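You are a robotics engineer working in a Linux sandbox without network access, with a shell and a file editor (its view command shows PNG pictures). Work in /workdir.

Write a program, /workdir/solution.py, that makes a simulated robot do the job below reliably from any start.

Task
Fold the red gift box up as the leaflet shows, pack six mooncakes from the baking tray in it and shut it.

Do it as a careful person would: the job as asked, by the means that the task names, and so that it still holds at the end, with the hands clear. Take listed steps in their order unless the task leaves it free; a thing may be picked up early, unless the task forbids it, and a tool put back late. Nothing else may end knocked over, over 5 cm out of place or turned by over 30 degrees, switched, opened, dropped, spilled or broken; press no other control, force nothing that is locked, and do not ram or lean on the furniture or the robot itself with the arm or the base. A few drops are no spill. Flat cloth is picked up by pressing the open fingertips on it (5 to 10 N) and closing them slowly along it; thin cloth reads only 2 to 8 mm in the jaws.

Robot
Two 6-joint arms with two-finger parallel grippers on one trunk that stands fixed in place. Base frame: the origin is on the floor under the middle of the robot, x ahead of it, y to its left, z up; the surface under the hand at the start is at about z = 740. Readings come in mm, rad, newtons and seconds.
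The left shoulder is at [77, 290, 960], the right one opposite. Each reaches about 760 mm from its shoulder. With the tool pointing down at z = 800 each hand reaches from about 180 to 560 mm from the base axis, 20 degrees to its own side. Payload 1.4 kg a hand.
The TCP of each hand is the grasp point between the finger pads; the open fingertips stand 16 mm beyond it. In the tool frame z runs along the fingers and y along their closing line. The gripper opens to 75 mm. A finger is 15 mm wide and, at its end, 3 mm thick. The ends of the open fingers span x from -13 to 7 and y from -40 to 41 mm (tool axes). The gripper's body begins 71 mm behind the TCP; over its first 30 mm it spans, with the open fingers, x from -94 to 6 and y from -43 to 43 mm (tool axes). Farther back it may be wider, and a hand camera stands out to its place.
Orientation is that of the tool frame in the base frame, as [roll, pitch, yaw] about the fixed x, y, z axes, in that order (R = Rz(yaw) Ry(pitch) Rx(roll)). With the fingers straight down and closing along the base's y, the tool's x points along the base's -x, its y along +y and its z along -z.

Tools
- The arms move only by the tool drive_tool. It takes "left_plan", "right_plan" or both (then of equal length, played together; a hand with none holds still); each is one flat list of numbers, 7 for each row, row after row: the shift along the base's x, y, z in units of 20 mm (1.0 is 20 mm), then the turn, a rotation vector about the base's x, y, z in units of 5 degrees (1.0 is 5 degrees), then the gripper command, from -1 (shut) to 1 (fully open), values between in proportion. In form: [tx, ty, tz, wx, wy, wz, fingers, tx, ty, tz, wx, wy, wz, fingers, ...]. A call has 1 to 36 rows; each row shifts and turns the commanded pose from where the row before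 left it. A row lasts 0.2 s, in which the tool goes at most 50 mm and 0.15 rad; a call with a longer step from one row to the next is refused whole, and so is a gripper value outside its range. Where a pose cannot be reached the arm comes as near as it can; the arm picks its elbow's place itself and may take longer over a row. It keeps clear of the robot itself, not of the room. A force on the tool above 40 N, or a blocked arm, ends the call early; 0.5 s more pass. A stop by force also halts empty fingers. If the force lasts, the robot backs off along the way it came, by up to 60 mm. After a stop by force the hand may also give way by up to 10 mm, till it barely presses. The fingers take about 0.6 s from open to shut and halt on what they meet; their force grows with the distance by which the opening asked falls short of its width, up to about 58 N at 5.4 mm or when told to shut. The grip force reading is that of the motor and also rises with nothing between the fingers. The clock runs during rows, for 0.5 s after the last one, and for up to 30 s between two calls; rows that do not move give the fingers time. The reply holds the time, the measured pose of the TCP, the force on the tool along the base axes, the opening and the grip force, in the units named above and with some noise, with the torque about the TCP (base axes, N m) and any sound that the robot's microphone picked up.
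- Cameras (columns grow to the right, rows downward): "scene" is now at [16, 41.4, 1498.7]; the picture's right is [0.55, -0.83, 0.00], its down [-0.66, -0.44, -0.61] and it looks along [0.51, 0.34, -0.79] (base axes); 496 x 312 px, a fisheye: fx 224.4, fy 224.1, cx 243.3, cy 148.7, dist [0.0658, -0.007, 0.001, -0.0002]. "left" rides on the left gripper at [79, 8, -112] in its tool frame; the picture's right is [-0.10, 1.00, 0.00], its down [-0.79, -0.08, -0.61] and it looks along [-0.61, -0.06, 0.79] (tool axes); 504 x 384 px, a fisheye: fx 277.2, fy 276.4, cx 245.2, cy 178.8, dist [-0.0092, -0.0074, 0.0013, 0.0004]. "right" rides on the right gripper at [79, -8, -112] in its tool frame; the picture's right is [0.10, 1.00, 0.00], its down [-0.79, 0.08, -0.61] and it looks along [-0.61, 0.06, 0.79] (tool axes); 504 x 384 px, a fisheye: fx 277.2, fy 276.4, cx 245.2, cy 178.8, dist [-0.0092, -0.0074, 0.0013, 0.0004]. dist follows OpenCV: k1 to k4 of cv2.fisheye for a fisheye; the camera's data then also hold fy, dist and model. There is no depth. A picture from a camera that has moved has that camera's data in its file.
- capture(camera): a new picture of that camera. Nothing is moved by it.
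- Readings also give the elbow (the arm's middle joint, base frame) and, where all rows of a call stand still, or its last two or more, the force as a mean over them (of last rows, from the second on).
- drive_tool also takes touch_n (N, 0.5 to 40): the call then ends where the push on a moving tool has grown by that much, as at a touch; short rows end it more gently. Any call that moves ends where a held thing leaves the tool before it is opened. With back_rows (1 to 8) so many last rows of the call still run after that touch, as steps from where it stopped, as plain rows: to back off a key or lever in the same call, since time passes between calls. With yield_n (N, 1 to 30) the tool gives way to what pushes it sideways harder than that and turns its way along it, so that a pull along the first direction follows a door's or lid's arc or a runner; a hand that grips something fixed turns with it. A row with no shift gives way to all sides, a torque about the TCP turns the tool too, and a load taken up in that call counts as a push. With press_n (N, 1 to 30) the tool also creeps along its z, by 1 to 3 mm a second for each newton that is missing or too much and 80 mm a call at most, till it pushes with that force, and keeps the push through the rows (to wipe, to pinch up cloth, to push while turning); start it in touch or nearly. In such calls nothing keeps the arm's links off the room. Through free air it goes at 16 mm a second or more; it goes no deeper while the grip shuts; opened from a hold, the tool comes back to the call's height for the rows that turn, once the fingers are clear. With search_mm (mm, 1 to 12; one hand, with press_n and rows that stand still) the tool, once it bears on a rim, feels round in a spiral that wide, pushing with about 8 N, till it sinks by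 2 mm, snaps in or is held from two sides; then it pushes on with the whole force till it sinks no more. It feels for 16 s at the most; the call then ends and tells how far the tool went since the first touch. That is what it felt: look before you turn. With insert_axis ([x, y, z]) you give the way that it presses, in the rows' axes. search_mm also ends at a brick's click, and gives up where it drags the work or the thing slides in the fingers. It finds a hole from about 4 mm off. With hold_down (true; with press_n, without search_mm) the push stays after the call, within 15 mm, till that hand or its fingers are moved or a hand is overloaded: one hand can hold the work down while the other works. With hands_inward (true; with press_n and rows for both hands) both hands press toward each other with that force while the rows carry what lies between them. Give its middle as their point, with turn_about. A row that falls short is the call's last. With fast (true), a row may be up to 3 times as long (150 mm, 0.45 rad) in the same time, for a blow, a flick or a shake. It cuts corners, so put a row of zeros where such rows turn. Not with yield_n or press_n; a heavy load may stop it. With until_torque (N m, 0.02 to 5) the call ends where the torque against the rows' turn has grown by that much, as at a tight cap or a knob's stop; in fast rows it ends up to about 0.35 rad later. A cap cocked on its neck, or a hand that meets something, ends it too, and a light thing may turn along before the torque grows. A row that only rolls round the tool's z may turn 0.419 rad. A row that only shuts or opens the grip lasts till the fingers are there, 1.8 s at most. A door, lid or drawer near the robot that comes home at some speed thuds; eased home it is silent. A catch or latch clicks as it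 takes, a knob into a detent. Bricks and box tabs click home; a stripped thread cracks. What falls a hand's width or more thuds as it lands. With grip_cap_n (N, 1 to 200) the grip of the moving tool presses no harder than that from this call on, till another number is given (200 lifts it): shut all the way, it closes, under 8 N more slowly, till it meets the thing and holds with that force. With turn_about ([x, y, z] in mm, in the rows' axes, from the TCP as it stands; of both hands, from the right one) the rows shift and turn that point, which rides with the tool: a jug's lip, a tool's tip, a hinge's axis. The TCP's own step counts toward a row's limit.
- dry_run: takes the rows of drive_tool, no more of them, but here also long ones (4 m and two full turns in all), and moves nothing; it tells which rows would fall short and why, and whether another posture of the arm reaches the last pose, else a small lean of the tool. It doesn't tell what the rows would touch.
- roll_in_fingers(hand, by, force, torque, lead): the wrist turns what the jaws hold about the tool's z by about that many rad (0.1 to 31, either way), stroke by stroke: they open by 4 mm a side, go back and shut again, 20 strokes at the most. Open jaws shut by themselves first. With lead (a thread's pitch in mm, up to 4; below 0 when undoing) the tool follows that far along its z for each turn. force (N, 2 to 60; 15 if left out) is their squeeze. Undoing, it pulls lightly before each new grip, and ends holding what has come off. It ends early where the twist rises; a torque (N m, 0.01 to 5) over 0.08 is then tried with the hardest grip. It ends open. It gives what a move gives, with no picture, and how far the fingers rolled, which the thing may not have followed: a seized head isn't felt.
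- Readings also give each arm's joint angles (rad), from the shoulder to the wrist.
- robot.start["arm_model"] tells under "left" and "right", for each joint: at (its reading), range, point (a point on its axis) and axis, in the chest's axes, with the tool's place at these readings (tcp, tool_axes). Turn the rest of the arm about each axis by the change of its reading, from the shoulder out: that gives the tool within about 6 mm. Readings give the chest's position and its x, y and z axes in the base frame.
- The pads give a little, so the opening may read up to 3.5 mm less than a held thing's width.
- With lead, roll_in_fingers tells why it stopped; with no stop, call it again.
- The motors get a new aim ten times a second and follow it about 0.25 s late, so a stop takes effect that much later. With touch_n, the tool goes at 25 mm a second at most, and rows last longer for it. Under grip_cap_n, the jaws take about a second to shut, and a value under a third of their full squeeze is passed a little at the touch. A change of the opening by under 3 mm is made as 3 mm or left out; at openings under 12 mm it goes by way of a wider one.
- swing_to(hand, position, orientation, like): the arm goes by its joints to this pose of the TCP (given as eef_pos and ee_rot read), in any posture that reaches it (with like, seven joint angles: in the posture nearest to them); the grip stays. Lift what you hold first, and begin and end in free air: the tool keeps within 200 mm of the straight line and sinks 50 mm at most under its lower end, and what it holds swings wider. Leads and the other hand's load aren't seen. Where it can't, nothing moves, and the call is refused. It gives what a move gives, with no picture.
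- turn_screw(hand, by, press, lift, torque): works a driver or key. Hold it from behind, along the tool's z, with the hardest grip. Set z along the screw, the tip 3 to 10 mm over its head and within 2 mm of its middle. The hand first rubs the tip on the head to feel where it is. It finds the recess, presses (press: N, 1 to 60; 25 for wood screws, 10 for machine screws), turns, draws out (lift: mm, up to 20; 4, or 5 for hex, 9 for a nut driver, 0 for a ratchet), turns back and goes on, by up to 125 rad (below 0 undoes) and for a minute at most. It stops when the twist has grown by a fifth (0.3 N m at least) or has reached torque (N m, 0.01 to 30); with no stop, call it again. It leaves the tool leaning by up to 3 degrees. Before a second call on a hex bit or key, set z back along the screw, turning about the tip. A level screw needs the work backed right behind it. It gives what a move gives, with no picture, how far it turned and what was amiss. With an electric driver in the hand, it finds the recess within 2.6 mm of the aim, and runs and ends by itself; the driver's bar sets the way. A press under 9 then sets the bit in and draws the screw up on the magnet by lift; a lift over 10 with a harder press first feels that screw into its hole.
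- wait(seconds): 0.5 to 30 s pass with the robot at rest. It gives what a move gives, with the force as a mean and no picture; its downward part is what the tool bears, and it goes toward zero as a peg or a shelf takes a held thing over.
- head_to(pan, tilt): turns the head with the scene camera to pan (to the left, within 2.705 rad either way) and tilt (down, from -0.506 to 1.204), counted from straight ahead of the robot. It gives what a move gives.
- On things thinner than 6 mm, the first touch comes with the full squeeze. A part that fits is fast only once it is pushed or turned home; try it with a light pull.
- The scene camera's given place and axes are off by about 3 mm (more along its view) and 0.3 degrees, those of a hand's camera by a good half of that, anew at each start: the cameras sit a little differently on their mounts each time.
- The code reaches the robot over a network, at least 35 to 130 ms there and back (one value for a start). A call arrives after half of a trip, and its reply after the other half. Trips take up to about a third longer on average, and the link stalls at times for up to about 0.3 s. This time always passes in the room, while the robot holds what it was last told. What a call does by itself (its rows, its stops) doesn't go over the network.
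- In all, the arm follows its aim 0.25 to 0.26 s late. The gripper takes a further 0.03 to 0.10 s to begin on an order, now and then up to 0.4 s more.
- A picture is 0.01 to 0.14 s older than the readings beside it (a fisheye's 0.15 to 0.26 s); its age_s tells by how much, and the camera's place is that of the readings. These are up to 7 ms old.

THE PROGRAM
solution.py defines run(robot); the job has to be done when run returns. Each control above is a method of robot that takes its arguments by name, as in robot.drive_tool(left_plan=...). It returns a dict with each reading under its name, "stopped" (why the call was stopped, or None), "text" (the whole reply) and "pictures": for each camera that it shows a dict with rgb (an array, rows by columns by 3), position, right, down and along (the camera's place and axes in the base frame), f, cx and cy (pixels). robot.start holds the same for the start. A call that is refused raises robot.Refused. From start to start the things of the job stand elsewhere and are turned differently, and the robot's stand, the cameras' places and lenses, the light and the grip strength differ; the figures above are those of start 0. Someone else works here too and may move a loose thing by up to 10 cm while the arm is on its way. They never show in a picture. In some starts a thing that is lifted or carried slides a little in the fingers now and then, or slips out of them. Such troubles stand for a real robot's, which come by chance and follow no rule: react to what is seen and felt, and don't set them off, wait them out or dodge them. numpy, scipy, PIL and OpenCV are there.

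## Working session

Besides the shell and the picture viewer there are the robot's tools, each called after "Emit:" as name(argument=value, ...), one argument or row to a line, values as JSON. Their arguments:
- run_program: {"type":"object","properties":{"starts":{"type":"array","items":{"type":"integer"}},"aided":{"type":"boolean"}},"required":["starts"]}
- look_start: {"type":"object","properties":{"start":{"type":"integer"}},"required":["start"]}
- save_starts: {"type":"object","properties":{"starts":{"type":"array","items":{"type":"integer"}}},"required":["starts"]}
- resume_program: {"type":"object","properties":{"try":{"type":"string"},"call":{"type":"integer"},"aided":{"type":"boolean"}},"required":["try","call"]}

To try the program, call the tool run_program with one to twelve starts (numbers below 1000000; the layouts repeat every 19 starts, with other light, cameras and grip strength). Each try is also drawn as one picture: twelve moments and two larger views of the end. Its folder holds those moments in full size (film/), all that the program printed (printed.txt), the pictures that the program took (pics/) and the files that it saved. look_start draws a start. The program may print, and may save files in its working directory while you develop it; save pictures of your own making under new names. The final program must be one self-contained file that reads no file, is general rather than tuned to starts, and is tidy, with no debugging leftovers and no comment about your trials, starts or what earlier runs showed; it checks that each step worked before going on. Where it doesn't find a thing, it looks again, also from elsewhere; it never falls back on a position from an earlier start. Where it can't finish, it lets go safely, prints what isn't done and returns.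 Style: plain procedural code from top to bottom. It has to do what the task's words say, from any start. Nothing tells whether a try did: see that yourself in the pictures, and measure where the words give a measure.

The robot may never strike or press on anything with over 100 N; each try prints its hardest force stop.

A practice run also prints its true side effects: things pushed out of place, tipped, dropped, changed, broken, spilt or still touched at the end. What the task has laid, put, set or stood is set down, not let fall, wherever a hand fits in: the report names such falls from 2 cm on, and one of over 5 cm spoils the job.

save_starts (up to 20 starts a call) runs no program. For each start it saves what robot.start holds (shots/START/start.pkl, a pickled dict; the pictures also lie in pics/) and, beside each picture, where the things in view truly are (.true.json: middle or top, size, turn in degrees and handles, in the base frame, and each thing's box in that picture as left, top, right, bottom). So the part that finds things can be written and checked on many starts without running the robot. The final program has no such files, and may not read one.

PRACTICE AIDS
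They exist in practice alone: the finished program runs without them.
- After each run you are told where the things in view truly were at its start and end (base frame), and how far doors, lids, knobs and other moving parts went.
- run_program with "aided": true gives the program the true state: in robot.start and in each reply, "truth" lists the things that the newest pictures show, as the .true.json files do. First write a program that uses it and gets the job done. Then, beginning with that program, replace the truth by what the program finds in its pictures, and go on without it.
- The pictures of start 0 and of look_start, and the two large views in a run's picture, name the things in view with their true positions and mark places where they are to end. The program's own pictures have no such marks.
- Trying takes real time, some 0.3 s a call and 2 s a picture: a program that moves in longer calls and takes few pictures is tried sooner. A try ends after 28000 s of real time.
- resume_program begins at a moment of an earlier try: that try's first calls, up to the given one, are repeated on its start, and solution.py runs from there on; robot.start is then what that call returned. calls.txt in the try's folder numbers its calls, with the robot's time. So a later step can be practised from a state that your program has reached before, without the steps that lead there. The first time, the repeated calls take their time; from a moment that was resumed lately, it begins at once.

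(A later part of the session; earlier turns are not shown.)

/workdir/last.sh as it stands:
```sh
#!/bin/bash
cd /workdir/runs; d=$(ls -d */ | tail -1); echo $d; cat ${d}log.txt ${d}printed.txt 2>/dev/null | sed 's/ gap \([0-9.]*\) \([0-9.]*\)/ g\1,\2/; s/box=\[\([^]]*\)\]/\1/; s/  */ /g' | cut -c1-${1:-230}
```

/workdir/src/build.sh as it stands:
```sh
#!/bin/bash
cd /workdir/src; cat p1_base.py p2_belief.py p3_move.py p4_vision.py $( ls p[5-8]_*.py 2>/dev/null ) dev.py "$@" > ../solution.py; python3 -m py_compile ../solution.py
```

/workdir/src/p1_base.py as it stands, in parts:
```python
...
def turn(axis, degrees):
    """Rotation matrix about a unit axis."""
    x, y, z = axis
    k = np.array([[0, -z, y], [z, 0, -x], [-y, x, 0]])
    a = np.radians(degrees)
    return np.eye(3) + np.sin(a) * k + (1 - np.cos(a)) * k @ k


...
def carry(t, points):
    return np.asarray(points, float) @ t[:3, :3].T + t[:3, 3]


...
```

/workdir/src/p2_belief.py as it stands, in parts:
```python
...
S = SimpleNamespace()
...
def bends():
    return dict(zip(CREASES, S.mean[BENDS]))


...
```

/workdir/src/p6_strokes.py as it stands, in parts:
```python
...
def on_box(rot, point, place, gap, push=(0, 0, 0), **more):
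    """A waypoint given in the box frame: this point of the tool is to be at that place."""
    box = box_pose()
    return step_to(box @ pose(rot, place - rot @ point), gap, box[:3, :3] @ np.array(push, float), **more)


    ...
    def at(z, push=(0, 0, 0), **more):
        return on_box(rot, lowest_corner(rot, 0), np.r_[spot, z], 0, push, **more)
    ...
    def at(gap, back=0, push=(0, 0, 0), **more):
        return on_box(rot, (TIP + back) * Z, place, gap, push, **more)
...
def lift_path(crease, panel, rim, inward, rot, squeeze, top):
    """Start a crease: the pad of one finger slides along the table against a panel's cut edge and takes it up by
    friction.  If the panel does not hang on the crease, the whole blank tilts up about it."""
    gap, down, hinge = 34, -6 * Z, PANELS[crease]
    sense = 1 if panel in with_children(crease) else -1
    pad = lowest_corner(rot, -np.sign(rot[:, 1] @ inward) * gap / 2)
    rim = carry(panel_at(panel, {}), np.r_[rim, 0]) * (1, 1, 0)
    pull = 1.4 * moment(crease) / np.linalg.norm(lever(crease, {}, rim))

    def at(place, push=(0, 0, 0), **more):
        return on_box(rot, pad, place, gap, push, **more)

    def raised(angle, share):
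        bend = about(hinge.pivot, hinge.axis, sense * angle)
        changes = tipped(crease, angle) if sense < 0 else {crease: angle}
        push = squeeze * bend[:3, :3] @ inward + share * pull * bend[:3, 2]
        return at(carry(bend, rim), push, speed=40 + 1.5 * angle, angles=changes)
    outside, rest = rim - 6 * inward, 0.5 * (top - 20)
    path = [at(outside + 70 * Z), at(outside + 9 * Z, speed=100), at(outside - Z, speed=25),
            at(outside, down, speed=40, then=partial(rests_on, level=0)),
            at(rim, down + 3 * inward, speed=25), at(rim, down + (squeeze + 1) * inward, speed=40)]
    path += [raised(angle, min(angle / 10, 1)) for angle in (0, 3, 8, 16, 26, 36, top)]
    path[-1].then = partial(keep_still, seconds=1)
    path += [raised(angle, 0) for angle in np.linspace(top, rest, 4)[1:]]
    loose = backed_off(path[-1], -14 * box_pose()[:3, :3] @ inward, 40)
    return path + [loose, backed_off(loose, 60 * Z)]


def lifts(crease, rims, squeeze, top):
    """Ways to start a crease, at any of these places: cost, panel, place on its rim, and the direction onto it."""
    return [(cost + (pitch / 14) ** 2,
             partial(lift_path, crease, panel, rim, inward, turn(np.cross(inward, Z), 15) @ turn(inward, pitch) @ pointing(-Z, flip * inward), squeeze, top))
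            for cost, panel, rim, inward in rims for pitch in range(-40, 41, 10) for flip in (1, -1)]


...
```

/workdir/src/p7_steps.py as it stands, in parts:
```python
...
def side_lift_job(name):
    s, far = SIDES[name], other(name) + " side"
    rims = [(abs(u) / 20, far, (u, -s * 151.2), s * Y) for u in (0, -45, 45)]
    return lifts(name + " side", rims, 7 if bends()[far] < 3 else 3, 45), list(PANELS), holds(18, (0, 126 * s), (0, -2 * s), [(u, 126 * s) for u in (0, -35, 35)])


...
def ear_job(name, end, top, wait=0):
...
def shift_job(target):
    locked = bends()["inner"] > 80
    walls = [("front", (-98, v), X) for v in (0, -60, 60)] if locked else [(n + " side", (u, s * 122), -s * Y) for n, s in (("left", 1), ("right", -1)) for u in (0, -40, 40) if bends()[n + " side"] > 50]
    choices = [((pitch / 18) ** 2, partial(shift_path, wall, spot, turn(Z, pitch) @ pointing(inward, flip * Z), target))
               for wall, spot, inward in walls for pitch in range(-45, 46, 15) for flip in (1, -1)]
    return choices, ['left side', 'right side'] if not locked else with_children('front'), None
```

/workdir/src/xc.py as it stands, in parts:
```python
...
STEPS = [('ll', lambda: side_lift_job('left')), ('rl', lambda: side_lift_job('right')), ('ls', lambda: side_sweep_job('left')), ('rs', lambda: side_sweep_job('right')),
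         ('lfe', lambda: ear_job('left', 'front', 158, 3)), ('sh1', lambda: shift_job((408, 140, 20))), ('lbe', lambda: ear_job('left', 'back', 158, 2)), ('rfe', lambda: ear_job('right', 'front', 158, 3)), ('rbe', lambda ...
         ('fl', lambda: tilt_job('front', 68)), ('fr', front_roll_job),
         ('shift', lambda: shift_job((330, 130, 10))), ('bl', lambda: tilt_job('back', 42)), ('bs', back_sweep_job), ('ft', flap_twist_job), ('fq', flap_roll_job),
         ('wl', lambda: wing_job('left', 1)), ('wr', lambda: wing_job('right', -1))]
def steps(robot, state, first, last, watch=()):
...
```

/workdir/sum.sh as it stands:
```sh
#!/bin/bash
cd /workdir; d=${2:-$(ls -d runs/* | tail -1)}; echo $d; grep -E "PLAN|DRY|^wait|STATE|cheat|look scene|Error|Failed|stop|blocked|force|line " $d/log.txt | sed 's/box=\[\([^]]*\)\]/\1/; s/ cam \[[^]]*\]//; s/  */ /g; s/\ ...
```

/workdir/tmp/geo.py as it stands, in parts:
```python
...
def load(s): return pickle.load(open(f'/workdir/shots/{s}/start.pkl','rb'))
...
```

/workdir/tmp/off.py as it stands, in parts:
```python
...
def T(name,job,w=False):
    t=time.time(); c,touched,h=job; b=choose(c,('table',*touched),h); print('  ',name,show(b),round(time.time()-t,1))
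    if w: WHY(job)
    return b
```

```bash
cd /workdir; ./last.sh 330 | grep -E "MINI|unreach|Error|Failed|line" | sed "s/'//g"; ls runs | tail -1
```

```text
MINI 3 p [ -49.2 -148.4 6.7] f [0.4 5.7 0.3] rot [0.2 1.2 0.2] 437 182 744 17 2
MINI 8 p [ -49.1 -147.5 29.8] f [0.3 6.3 0.3] rot [0.1 0.9 0.5] 437 182 753 17 6 ls=6 rs=2 back=2
MINI 12 p [ -49.3 -144.9 46. ] f [-0.3 6.5 0.9] rot [-0. 0.8 0.6] 436 183 759 17 10 ls=10 rs=3 back=3
MINI 15 p [ -49.2 -142.2 57.9] f [-0.4 6.5 1.4] rot [-0.6 0.7 0.4] 436 184 764 17 13 ls=12 rs=4 back=3
MINI 18 p [ -49.1 -139.4 69.6] f [-0.5 6.5 0.9] rot [-0.4 0.8 0.2] 436 185 768 17 15 ls=15 rs=4 back=4
MINI 22 p [ -49.5 -134.4 84.7] f [-0.5 6.5 0.5] rot [-0.7 1. 0.6] 435 187 774 17 19 ls=18 rs=5 back=5
MINI 28 p [-59.4 -83.7 115.9] f [ 0.5 -0.2 1.7] rot [3.6 2.4 3.3] 437 181 743 17 1
053_start2
```

View /workdir/runs/053_start2/zoom.png

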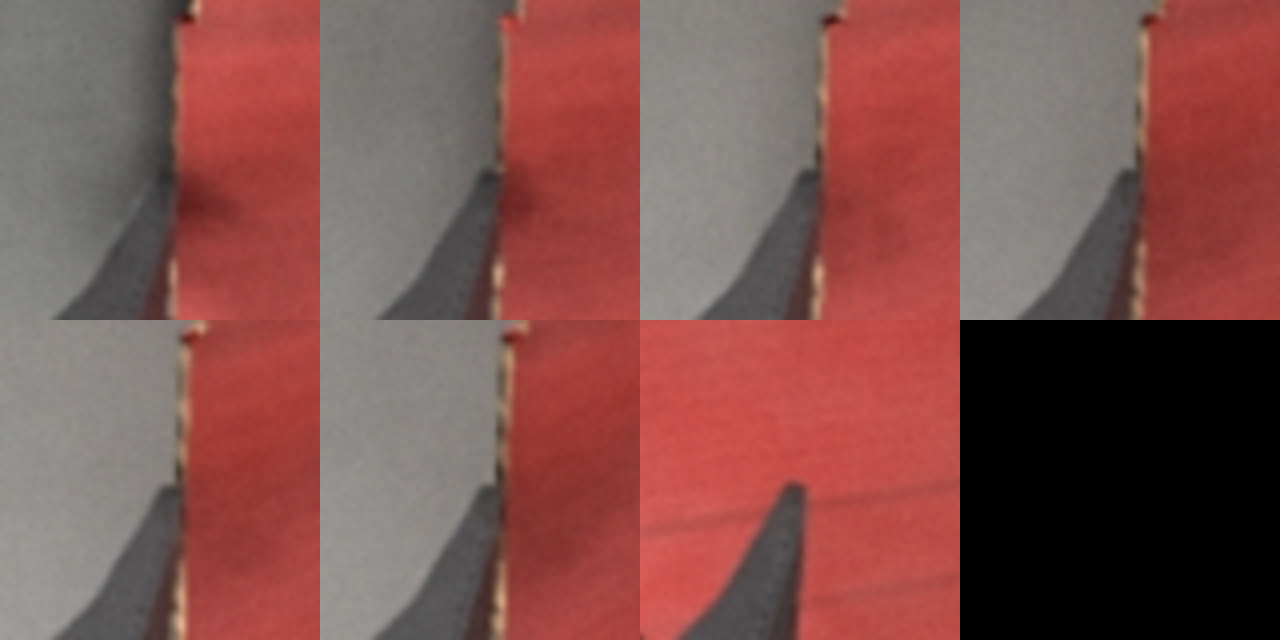

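```bash
cd /workdir/src; python3 - <<'EOF'
s=open('p6_strokes.py').read()
s=s.replace("""    def at(place, push=(0, 0, 0), **more):
        return on_box(rot, pad, place, gap, push, **more)

    def raised""","""    def at(place, push=(0, 0, 0), along=0, **more):
        return on_box(turn(hinge.axis, sense * along) @ rot, pad, place, gap, push, **more)

    def raised""")
s=s.replace("return at(carry(bend, rim), push, speed=40 + 1.5 * angle, angles=changes)","return at(carry(bend, rim), push, 0.85 * max(angle - 8, 0), speed=40 + 1.5 * angle, angles=changes)")
s=s.replace("for angle in (0, 3, 8, 16, 26, 36, top)]","for angle in (0, 3, 8, 16, 24, 32, top)]")
s=s.replace("turn(np.cross(inward, Z), 15)","turn(np.cross(inward, Z), 11)")
open('p6_strokes.py','w').write(s)
s=open('p7_steps.py').read()
s=s.replace("7 if bends()[far] < 3 else 3, 45)","7 if bends()[far] < 6 else 4, 40)")
open('p7_steps.py','w').write(s)
EOF
cat > x9.py <<'EOF'
@guarded
def run(robot):
    steps(robot, '035_start2/state_cal', 'll', 'fr', ['fr'])
EOF
./build.sh xc.py x9.py
```

```text
(no output)
```

Emit:
resume_program(
  try="035_start2",
  call=18,
  aided=true,
)

```text
start 2: the program ran to its end; ended at 287 s after 96 calls; force stops 0; side effects: none; picture: runs/054_start2/film.png
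truly, at the start (base frame, mm): red gift box middle [438.0, 181.0, 741.0], turned -72.0 degrees; mooncake middle [402.0, -154.0, 756.0], turned 135.0 degrees; red gift box inside top [439.0, 182.0, 743.0], turned -72.0 degrees; mooncake middle [322.0, -145.0, 756.0], turned 101.0 degrees; mooncake middle [410.0, -74.0, 756.0], turned 118.0 degrees; mooncake middle [330.0, -66.0, 756.0], turned 84.0 degrees; mooncake middle [489.0, -82.0, 756.0], turned 152.0 degrees; mooncake middle [481.0, -162.0, 756.0], turned 169.0 degrees; baking tray middle [406.0, -114.0, 746.0], turned -96.0 degrees; red gift box inner wall middle [289.0, 133.0, 741.0], turned to -0.0 degrees (shut 90.0, open 0.0); red gift box wall top middle [315.0, 142.0, 741.0], turned to -0.0 degrees (shut 90.0, open 0.0); red gift box front wall middle [341.0, 150.0, 741.0], turned to -0.0 degrees (shut 90.0, open 0.0); red gift box right front ear middle [379.0, 30.0, 741.0], turned to -0.0 degrees (shut 90.0, open 0.0); red gift box left front ear middle [302.0, 270.0, 741.0], turned to -0.0 degrees (shut 90.0, open 0.0); red gift box right side middle [476.0, 61.0, 741.0], turned to 0.0 degrees (shut 90.0, open 0.0); yellow t-shirt middle [616.0, -312.0, 752.0], its own corners (two of the hem, then the upper outer ends) [[491.0, -241.0, 742.0], [504.0, -238.0, 752.0], [592.0, -322.0, 756.0], [597.0, -338.0, 745.0]], the middle of its top edge [518.0, -383.0, 749.0], 25% lying open
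truly, at the end (base frame, mm): red gift box middle [417.0, 143.0, 742.0], turned -71.0 degrees; mooncake middle [402.0, -154.0, 756.0], turned 135.0 degrees; red gift box inside top [419.0, 144.0, 743.0], turned -71.0 degrees; mooncake middle [322.0, -146.0, 756.0], turned 101.0 degrees; mooncake middle [410.0, -74.0, 756.0], turned 118.0 degrees; mooncake middle [330.0, -66.0, 756.0], turned 84.0 degrees; mooncake middle [489.0, -82.0, 756.0], turned 152.0 degrees; mooncake middle [481.0, -162.0, 756.0], turned 169.0 degrees; red gift box left side middle [382.0, 243.0, 766.0], turned to 79.4 degrees (shut 90.0, open 0.0); red gift box left front ear middle [322.0, 192.0, 771.0], turned to 89.1 degrees (shut 90.0, open 0.0); red gift box left back ear middle [458.0, 241.0, 771.0], turned to 94.5 degrees (shut 90.0, open 0.0); baking tray middle [406.0, -114.0, 746.0], turned -96.0 degrees; red gift box left lid wing middle [568.0, 319.0, 742.0], turned to 1.4 degrees (shut 90.0, open 0.0); red gift box front wall middle [321.0, 110.0, 742.0], turned to 0.3 degrees (shut 90.0, open 0.0); yellow t-shirt middle [616.0, -312.0, 752.0], its own corners (two of the hem, then the upper outer ends) [[491.0, -241.0, 742.0], [504.0, -238.0, 752.0], [592.0, -322.0, 756.0], [597.0, -338.0, 745.0]], the middle of its top edge [518.0, -383.0, 749.0], 25% lying open; red gift box wall top middle [295.0, 100.0, 742.0], turned to 0.0 degrees (shut 90.0, open 0.0)
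truly, parts that move: red gift box inner wall turns from 90 (shut) to 0 (open) degrees: -0 at the start, -0 to -0 on the way, -0 at the end; red gift box wall top turns from 90 (shut) to 0 (open) degrees: -0 at the start, -0 to -0 on the way, 0 at the end; red gift box front wall turns from 90 (shut) to 0 (open) degrees: -0 at the start, -0 to 1.8 on the way, 0.3 at the end; red gift box right front ear turns from 90 (shut) to 0 (open) degrees: -0 at the start, -11.3 to -0 on the way, -1.2 at the end; red gift box left front ear turns from 90 (shut) to 0 (open) degrees: -0 at the start, -12.4 to 155.8 on the way, 89.1 at the end; red gift box right side turns from 90 (shut) to 0 (open) degrees: 0 at the start, 0 to 140 on the way, 82.7 at the end; red gift box left side turns from 90 (shut) to 0 (open) degrees: 0 at the start, 0 to 140.5 on the way, 79.4 at the end; red gift box left back ear turns from 90 (shut) to 0 (open) degrees: 0 at the start, -12.4 to 167.6 on the way, 94.5 at the end
```

```bash
cd /workdir; ./sum.sh 75 | grep -v "look scene"
```

```text
runs/054_start2
PLAN 19 lift r (-45, -151.2) z[0.6 0.1 -0.8]x[-0.8 0.1 -0.6] hold ((0, 126),) z[0 0 -1.]x[-1 0 0.]
wait 431 201 803 17 37 ls=36 rs=6 back=11
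STATE ll after call 33
PLAN 3 lift l (0, 151.2) z[0.2 -0.2 -1 ]x[-1 -0 -0.2] hold ((0, -126),) z[0.2 0 -1 ]x[0.7 -0.7 0.2]
wait 443 162 803 17 37 rs=36 ls=28 back=11
 cheat left side 11 16.6
STATE rl after call 48
PLAN 2 sweep l (0, 151.2) z[0 -0.5 -0.9]x[-1 0 0.] hold ((0, -66),) z[0.2 0.2 -1 ]x[0.7 -0.7 -0 ]
wait 438 182 741 17 0 ls=140 lbe=-12 lfe=-12
STATE ls after call 62
PLAN 1 sweep r (0, -151.2) z[0.2 0.5 -0.8]x[-1 0.1 -0.2] hold ((0, 66),) z[0 0 -1.]x[-1 0 0.]
wait 438 182 741 18 0 rs=140 rfe=-11 rbe=-11
STATE rs after call 76
PLAN 35 sweep l (-123, 143) z[-0.2 -0.1 -1 ]x[0.6 0.8 -0.2] hold ((0, -66),) z[0.3 0.3 -0.9]x[-0.9 0.1 -0.3]
wait 440 182 741 17 0 lfe=156 ls=79
 cheat left front ear 80 89.2
 cheat left side 86 78.8
STATE lfe after call 90
PLAN 0 shift l (0, 122) z[0 -1 0.]x[-1 0 0.]
STATE sh1 after call 99
PLAN 11 sweep l (123, 143) z[0.2 -0.1 -1 ]x[-1 0 -0.2] hold ((0, -66),) z[0.2 0.2 -1 ]x[0.7 -0.7 -0 ]
 cheat right side 86 82.7
wait 417 143 741 19 0 lbe=168
 cheat left back ear 80 94.5
STATE lbe after call 113
PLAN NONE
 File "solution.py", line 1397, in run
 File "solution.py", line 1427, in run
 File "solution.py", line 1422, in steps
 File "solution.py", line 1393, in do
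 File "solution.py", line 1209, in carry_out
 raise Failed("no pose of the hands fits")
<run_path>.Failed: no pose of the hands fits
```

```bash
cd /workdir; cat tmp/off.py; cat tmp/t2.py
```

```text
import sys, os, time, pickle
os.chdir('/workdir/tmp')
exec(open('/workdir/solution.py').read())
class Fake:
    start = pickle.load(open('/workdir/shots/3/start.pkl','rb'))
begin(Fake)
def setbox(x,y,yaw,**a):
    S.mean[[0,1,5]]=x,y,yaw; S.mean[BENDS]=0
    for k,v in a.items():
        for i,c in enumerate(CREASES):
            if c==k or c.endswith(' '+k): S.mean[BENDS.start+i]=v
from collections import Counter
def why(hand, path, touched):
    arm=S.arm[hand]; q=joints_for(arm,np.array([p.tool for p in path]))
    low = np.maximum(arm.range[:, 0], (-180, -180, 25, -180, 10, -180)); high = np.minimum(arm.range[:, 1], (180, 180, 180, 180, 170, 180))
    m=np.stack([q-low,high-q])
    if m.min()<5:
        i=np.unravel_index(m.argmin(),m.shape); return f"J{i[2]+1}{'-+'[i[0]]}", m.min()-5
    names=["table",*PANELS,*S.things]; worst=(99,)
    for k,p in enumerate(path):
        c=arm_spheres(hand,p.tool[None],p.gap)
        blocks=[block(pose(place=(0, 0, TABLE - 500)), (4000, 4000, 1000)), *box_blocks(p.angles), *S.things.values()]
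        g=distances(c,blocks)[0]; near=[n in touched for n in names]; g[:FINGER_ENDS,near]=np.inf; g[:50,near]+=8
        i=np.unravel_index(g.argmin(),g.shape); part='tip' if i[0]<34 else 'fing' if i[0]<50 else 'body' if i[0]<71 else 'cam' if i[0]<74 else 'link'
        worst=min(worst,(g.min(),f'{names[i[1]]}/{part}@{k}'))
        a=aim_for(hand,q[k],0,p.push); ca=arm_spheres(hand,a[None],p.gap)
        worst=min(worst,(distances(c,BODY)[:,:-3].min()-5,f'plate@{k}'),(distances(ca,BODY)[:,:-3].min()-8,f'plateaim@{k}'),(room_from_robot(c)-4.9,'self'),(room_from_robot(ca)-7.9,'selfaim'))
        if slack(arm,joints_for(arm,a))<1.5: return 'aimslack',0
    return ('ok ' if worst[0]>=2 else '')+worst[1], worst[0]
def WHY(job):
    S.blocks={}
    for h in HANDS:
        c=Counter(); best={}
        for cost,st in job[0]:
            r,v=why(h,st(),('table',*job[1])); c[r]+=1; best[r]=max(best.get(r,-999),v)
        print('     ',h,[(k,n,round(best[k])) for k,n in c.most_common(9)])
def T(name,job,w=False):
    t=time.time(); c,touched,h=job; b=choose(c,('table',*touched),h); print('  ',name,show(b),round(time.time()-t,1))
    if w: WHY(job)
    return b
exec(open('/workdir/tmp/off.py').read())
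for p in [(412,127,19),(438,181,18),(370,100,10),(405,160,5)]:
    setbox(*p,side=80,ear=80); print(p);S.mean[SHAPE.index('front')]=20
    T('fr',front_roll_job(),0)
```

```bash
cd /workdir/src; cat > x9.py <<'EOF'
STEPS.insert(7, ('sh2', lambda: shift_job((405, 124, 20))))
@guarded
def run(robot):
    steps(robot, '054_start2/state_lbe', 'sh2', 'fr', ['fr'])
EOF
./build.sh xc.py x9.py; cd ../tmp; cat > t3.py <<'EOF'
exec(open('/workdir/tmp/off.py').read())
st=pickle.load(open('/workdir/runs/054_start2/state_lbe.pkl','rb')); vars(S).update(st)
print(S.mean[:20])
T('rfe',ear_job('right','front',158,3),1)
EOF
OMP_NUM_THREADS=1 python3 t3.py
```

```text
[410.7 147.1 740.    0.    0.   19.8   0.1   0.1   0.1   0.2  -0.2  -0.2  80.5  89.1  94.6   0.2  85.2   0.1  -0.    0.2]
   rfe NONE 2.5
      left [('J6-', 75, 0), ('J4+', 75, 0), ('plateaim@18', 10, -12), ('baking tray7/tip@2', 7, 0), ('mooncake4/tip@2', 5, -1), ('J6+', 5, -65), ('right side/fing@13', 2, -2), ('mooncake4/fing@2', 1, -7)]
      right [('J6-', 91, -3), ('J6+', 52, -41), ('baking tray7/tip@2', 15, -1), ('J3-', 12, -3), ('plateaim@18', 9, -7), ('mooncake4/tip@2', 1, -3)]
```

Emit:
resume_program(
  try="054_start2",
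  call=113,
  aided=true,
)

```text
start 2: the program ran to its end; ended at 302 s after 10 calls; force stops 0; side effects: none; picture: runs/055_start2/film.png
truly, at the start (base frame, mm): red gift box middle [438.0, 181.0, 741.0], turned -72.0 degrees; mooncake middle [402.0, -154.0, 756.0], turned 135.0 degrees; red gift box inside top [439.0, 182.0, 743.0], turned -72.0 degrees; mooncake middle [322.0, -145.0, 756.0], turned 101.0 degrees; mooncake middle [410.0, -74.0, 756.0], turned 118.0 degrees; mooncake middle [330.0, -66.0, 756.0], turned 84.0 degrees; mooncake middle [489.0, -82.0, 756.0], turned 152.0 degrees; mooncake middle [481.0, -162.0, 756.0], turned 169.0 degrees; baking tray middle [406.0, -114.0, 746.0], turned -96.0 degrees; red gift box inner wall middle [289.0, 133.0, 741.0], turned to -0.0 degrees (shut 90.0, open 0.0); red gift box wall top middle [315.0, 142.0, 741.0], turned to -0.0 degrees (shut 90.0, open 0.0); red gift box front wall middle [341.0, 150.0, 741.0], turned to -0.0 degrees (shut 90.0, open 0.0); red gift box right front ear middle [379.0, 30.0, 741.0], turned to -0.0 degrees (shut 90.0, open 0.0); red gift box left front ear middle [302.0, 270.0, 741.0], turned to -0.0 degrees (shut 90.0, open 0.0); red gift box right side middle [476.0, 61.0, 741.0], turned to 0.0 degrees (shut 90.0, open 0.0); yellow t-shirt middle [616.0, -312.0, 752.0], its own corners (two of the hem, then the upper outer ends) [[491.0, -241.0, 742.0], [504.0, -238.0, 752.0], [592.0, -322.0, 756.0], [597.0, -338.0, 745.0]], the middle of its top edge [518.0, -383.0, 749.0], 25% lying open
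truly, at the end (base frame, mm): red gift box middle [413.0, 125.0, 742.0], turned -71.0 degrees; mooncake middle [404.0, -163.0, 756.0], turned 138.0 degrees; red gift box inside top [415.0, 126.0, 743.0], turned -71.0 degrees; mooncake middle [324.0, -159.0, 756.0], turned 104.0 degrees; mooncake middle [408.0, -83.0, 756.0], turned 121.0 degrees; mooncake middle [328.0, -79.0, 756.0], turned 87.0 degrees; mooncake middle [487.0, -87.0, 756.0], turned 155.0 degrees; mooncake middle [484.0, -167.0, 756.0], turned 172.0 degrees; red gift box left side middle [380.0, 225.0, 766.0], turned to 81.8 degrees (shut 90.0, open 0.0); red gift box left front ear middle [319.0, 174.0, 770.0], turned to 89.1 degrees (shut 90.0, open 0.0); red gift box left back ear middle [456.0, 221.0, 770.0], turned to 94.4 degrees (shut 90.0, open 0.0); baking tray middle [406.0, -123.0, 746.0], turned -93.0 degrees; red gift box left lid wing middle [566.0, 298.0, 742.0], turned to 1.4 degrees (shut 90.0, open 0.0); yellow t-shirt middle [616.0, -312.0, 752.0], its own corners (two of the hem, then the upper outer ends) [[491.0, -241.0, 742.0], [504.0, -238.0, 752.0], [592.0, -322.0, 756.0], [597.0, -338.0, 745.0]], the middle of its top edge [518.0, -383.0, 749.0], 25% lying open; red gift box right front ear middle [349.0, -7.0, 766.0], turned to -1.2 degrees (shut 90.0, open 0.0); red gift box front wall middle [317.0, 93.0, 742.0], turned to 0.3 degrees (shut 90.0, open 0.0)
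truly, parts that move: red gift box inner wall turns from 90 (shut) to 0 (open) degrees: -0 at the start, -0 to -0 on the way, -0 at the end; red gift box wall top turns from 90 (shut) to 0 (open) degrees: -0 at the start, -0 to -0 on the way, -0 at the end; red gift box front wall turns from 90 (shut) to 0 (open) degrees: -0 at the start, -0 to 1.8 on the way, 0.3 at the end; red gift box right front ear turns from 90 (shut) to 0 (open) degrees: -0 at the start, -11.3 to -0 on the way, -1.2 at the end; red gift box left front ear turns from 90 (shut) to 0 (open) degrees: -0 at the start, -12.4 to 155.8 on the way, 89.1 at the end; red gift box right side turns from 90 (shut) to 0 (open) degrees: 0 at the start, 0 to 140 on the way, 82.7 at the end; red gift box left side turns from 90 (shut) to 0 (open) degrees: 0 at the start, 0 to 140.5 on the way, 81.8 at the end; red gift box left back ear turns from 90 (shut) to 0 (open) degrees: 0 at the start, -12.4 to 167.6 on the way, 94.4 at the end
```

```bash
cd /workdir; ./sum.sh 75 | grep -v "look scene"; ./last.sh 200 | sed -n '/===== fr/,$p'
```

```text
runs/055_start2
PLAN 0 shift l (0, 122) z[0 -1 0.]x[-1 0 0.]
STATE sh2 after call 122
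PLAN NONE
 File "solution.py", line 1397, in run
 File "solution.py", line 1428, in run
 File "solution.py", line 1422, in steps
 File "solution.py", line 1393, in do
 File "solution.py", line 1209, in carry_out
 raise Failed("no pose of the hands fits")
<run_path>.Failed: no pose of the hands fits
```

```bash
cd /workdir/src; cat > x9.py <<'EOF'
_ls = load_state
def load_state(robot, path):
    _ls(robot, path); S.things = {}
@guarded
def run(robot):
    steps(robot, '055_start2/state_sh2', 'rfe', 'fr', ['fr'])
EOF
./build.sh xc.py x9.py; cd ../tmp; cat > t3.py <<'EOF'
exec(open('/workdir/tmp/off.py').read())
st=pickle.load(open('/workdir/runs/055_start2/state_sh2.pkl','rb')); vars(S).update(st); S.things={}
print(S.mean[:20])
T('rfe',ear_job('right','front',158,3),1)
T('rbe',ear_job('right','back',158,3),0)
EOF
OMP_NUM_THREADS=1 python3 t3.py
```

```text
[408.1 127.  740.   -0.    0.   19.2   0.1   0.1   0.1   0.2  -0.2  -0.2  80.3  89.1  94.6   0.2  86.5   0.2  -0.1   0.2]
   rfe   14 sweep r (-123, -143) z[ 0.2  0.1 -1. ]x[ 0.7 -0.8  0. ] hold ((0, 66),) z[ 0.2 -0.2 -1. ]x[-1.  -0.  -0.2] 7.1
      left [('J4+', 80, -3), ('J6-', 70, -2), ('plateaim@18', 12, -8), ('right side/fing@13', 4, 0), ('ok right side/tip@13', 4, 9), ('J6+', 4, -65), ('plateaim@5', 2, -2), ('ok right side/fing@13', 2, 8), ('plateaim@4', 1, -10)]
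      right [('J6-', 92, -2), ('J6+', 53, -40), ('ok top/tip@4', 9, 10), ('plateaim@18', 8, -12), ('J3-', 7, -14), ('ok floor/tip@13', 3, 10), ('J4+', 2, -3), ('plateaim@17', 1, -45), ('plateaim@19', 1, -1)]
   rbe   53 sweep l (123, -143) z[ 0.6  0.  -0.8]x[-0.7 -0.4 -0.5] hold ((-42, 0),) z[ 0.6  0.  -0.8]x[-0.5 -0.7 -0.5] 6.9
```

Emit:
resume_program(
  try="055_start2",
  call=122,
  aided=true,
)

```text
start 2: the program ran to its end; ended at 415 s after 40 calls; force stops 0; side effects: cake tray was pushed out of place; picture: runs/056_start2/film.png
truly, at the start (base frame, mm): red gift box middle [438.0, 181.0, 741.0], turned -72.0 degrees; mooncake middle [402.0, -154.0, 756.0], turned 135.0 degrees; red gift box inside top [439.0, 182.0, 743.0], turned -72.0 degrees; mooncake middle [322.0, -145.0, 756.0], turned 101.0 degrees; mooncake middle [410.0, -74.0, 756.0], turned 118.0 degrees; mooncake middle [330.0, -66.0, 756.0], turned 84.0 degrees; mooncake middle [489.0, -82.0, 756.0], turned 152.0 degrees; mooncake middle [481.0, -162.0, 756.0], turned 169.0 degrees; baking tray middle [406.0, -114.0, 746.0], turned -96.0 degrees; red gift box inner wall middle [289.0, 133.0, 741.0], turned to -0.0 degrees (shut 90.0, open 0.0); red gift box wall top middle [315.0, 142.0, 741.0], turned to -0.0 degrees (shut 90.0, open 0.0); red gift box front wall middle [341.0, 150.0, 741.0], turned to -0.0 degrees (shut 90.0, open 0.0); red gift box right front ear middle [379.0, 30.0, 741.0], turned to -0.0 degrees (shut 90.0, open 0.0); red gift box left front ear middle [302.0, 270.0, 741.0], turned to -0.0 degrees (shut 90.0, open 0.0); red gift box right side middle [476.0, 61.0, 741.0], turned to 0.0 degrees (shut 90.0, open 0.0); yellow t-shirt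 middle [616.0, -312.0, 752.0], its own corners (two of the hem, then the upper outer ends) [[491.0, -241.0, 742.0], [504.0, -238.0, 752.0], [592.0, -322.0, 756.0], [597.0, -338.0, 745.0]], the middle of its top edge [518.0, -383.0, 749.0], 25% lying open
truly, at the end (base frame, mm): red gift box middle [417.0, 145.0, 742.0], turned -68.0 degrees; mooncake middle [471.0, -89.0, 756.0], turned 164.0 degrees; red gift box inside top [419.0, 146.0, 743.0], turned -68.0 degrees; mooncake middle [396.0, -122.0, 756.0], turned 129.0 degrees; mooncake middle [440.0, -18.0, 756.0], turned 147.0 degrees; mooncake middle [366.0, -48.0, 756.0], turned 112.0 degrees; mooncake middle [514.0, 17.0, 756.0], turned -178.0 degrees; mooncake middle [545.0, -56.0, 756.0], turned -161.0 degrees; red gift box left side middle [378.0, 243.0, 766.0], turned to 81.8 degrees (shut 90.0, open 0.0); red gift box left front ear middle [320.0, 188.0, 770.0], turned to 88.4 degrees (shut 90.0, open 0.0); red gift box left back ear middle [454.0, 244.0, 770.0], turned to 93.8 degrees (shut 90.0, open 0.0); red gift box left lid wing middle [560.0, 327.0, 742.0], turned to 1.4 degrees (shut 90.0, open 0.0); red gift box front wall middle [323.0, 107.0, 742.0], turned to 0.3 degrees (shut 90.0, open 0.0); yellow t-shirt middle [616.0, -312.0, 752.0], its own corners (two of the hem, then the upper outer ends) [[491.0, -241.0, 742.0], [504.0, -238.0, 752.0], [592.0, -322.0, 756.0], [597.0, -338.0, 745.0]], the middle of its top edge [518.0, -383.0, 749.0], 25% lying open; red gift box wall top middle [297.0, 97.0, 742.0], turned to 1.3 degrees (shut 90.0, open 0.0); baking tray middle [454.0, -55.0, 746.0], turned -68.0 degrees
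truly, parts that move: red gift box inner wall turns from 90 (shut) to 0 (open) degrees: -0 at the start, -0 to -0 on the way, -0 at the end; red gift box wall top turns from 90 (shut) to 0 (open) degrees: -0 at the start, -0 to 1.3 on the way, 1.3 at the end; red gift box front wall turns from 90 (shut) to 0 (open) degrees: -0 at the start, -0 to 0.4 on the way, 0.3 at the end; red gift box right front ear turns from 90 (shut) to 0 (open) degrees: -0 at the start, -1.2 to 54.4 on the way, 21.8 at the end; red gift box left front ear turns from 90 (shut) to 0 (open) degrees: -0 at the start, -0 to 89.1 on the way, 88.4 at the end; red gift box right side turns from 90 (shut) to 0 (open) degrees: 0 at the start, 0 to 94.1 on the way, 84.5 at the end; red gift box left side turns from 90 (shut) to 0 (open) degrees: 79.4 at the start, 79.4 to 81.8 on the way, 81.8 at the end; red gift box left back ear turns from 90 (shut) to 0 (open) degrees: 94.5 at the start, 93.8 to 94.5 on the way, 93.8 at the end
```

```bash
cd /workdir; ./sum.sh 75 | grep -v "look scene"; ./last.sh 200 | sed -n '/===== fr/,$p'
```

```text
runs/056_start2
PLAN 14 sweep r (-123, -143) z[0.2 0.1 -1 ]x[0.7 -0.8 0 ] hold ((0, 66),) z[0.2 -0.2 -1 ]x[-1 -0 -0.2]
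 cheat right side 87 82.6
wait 414 131 741 19 0 rfe=54 rs=92
 cheat right front ear 80 28.1
STATE rfe after call 136
PLAN 39 sweep r (123, -143) z[0.6 0.1 -0.8]x[-0.6 0.8 -0.3] hold ((0, 66),) z[0 -0.2 -1 ]x[-1 -0 -0.]
 cheat right side 88 84.4
wait 405 138 741 15 0 rbe=7 rs=94
 cheat right back ear 80 5.9
STATE rbe after call 150
PLAN 14 tilt l (-30, -116) z[0 0 -1.]x[-1 0 0.]
wait 372 134 760 23 7 rs=81 rfe=16 front=0
 cheat right front ear 28 21.8
 cheat front 24 0.3
STATE fl after call 161
 File "solution.py", line 1397, in run
 File "solution.py", line 1430, in run
 File "solution.py", line 1424, in steps
 if name in ('ll', 'rl', 'fl', 'bl') and t.get({'ll': 'left side', 'rl': 'right side', 'fl': 'front', 'bl': 'back'}[name], 9) < 4: raise Failed('lift')
<run_path>.Failed: lift
```

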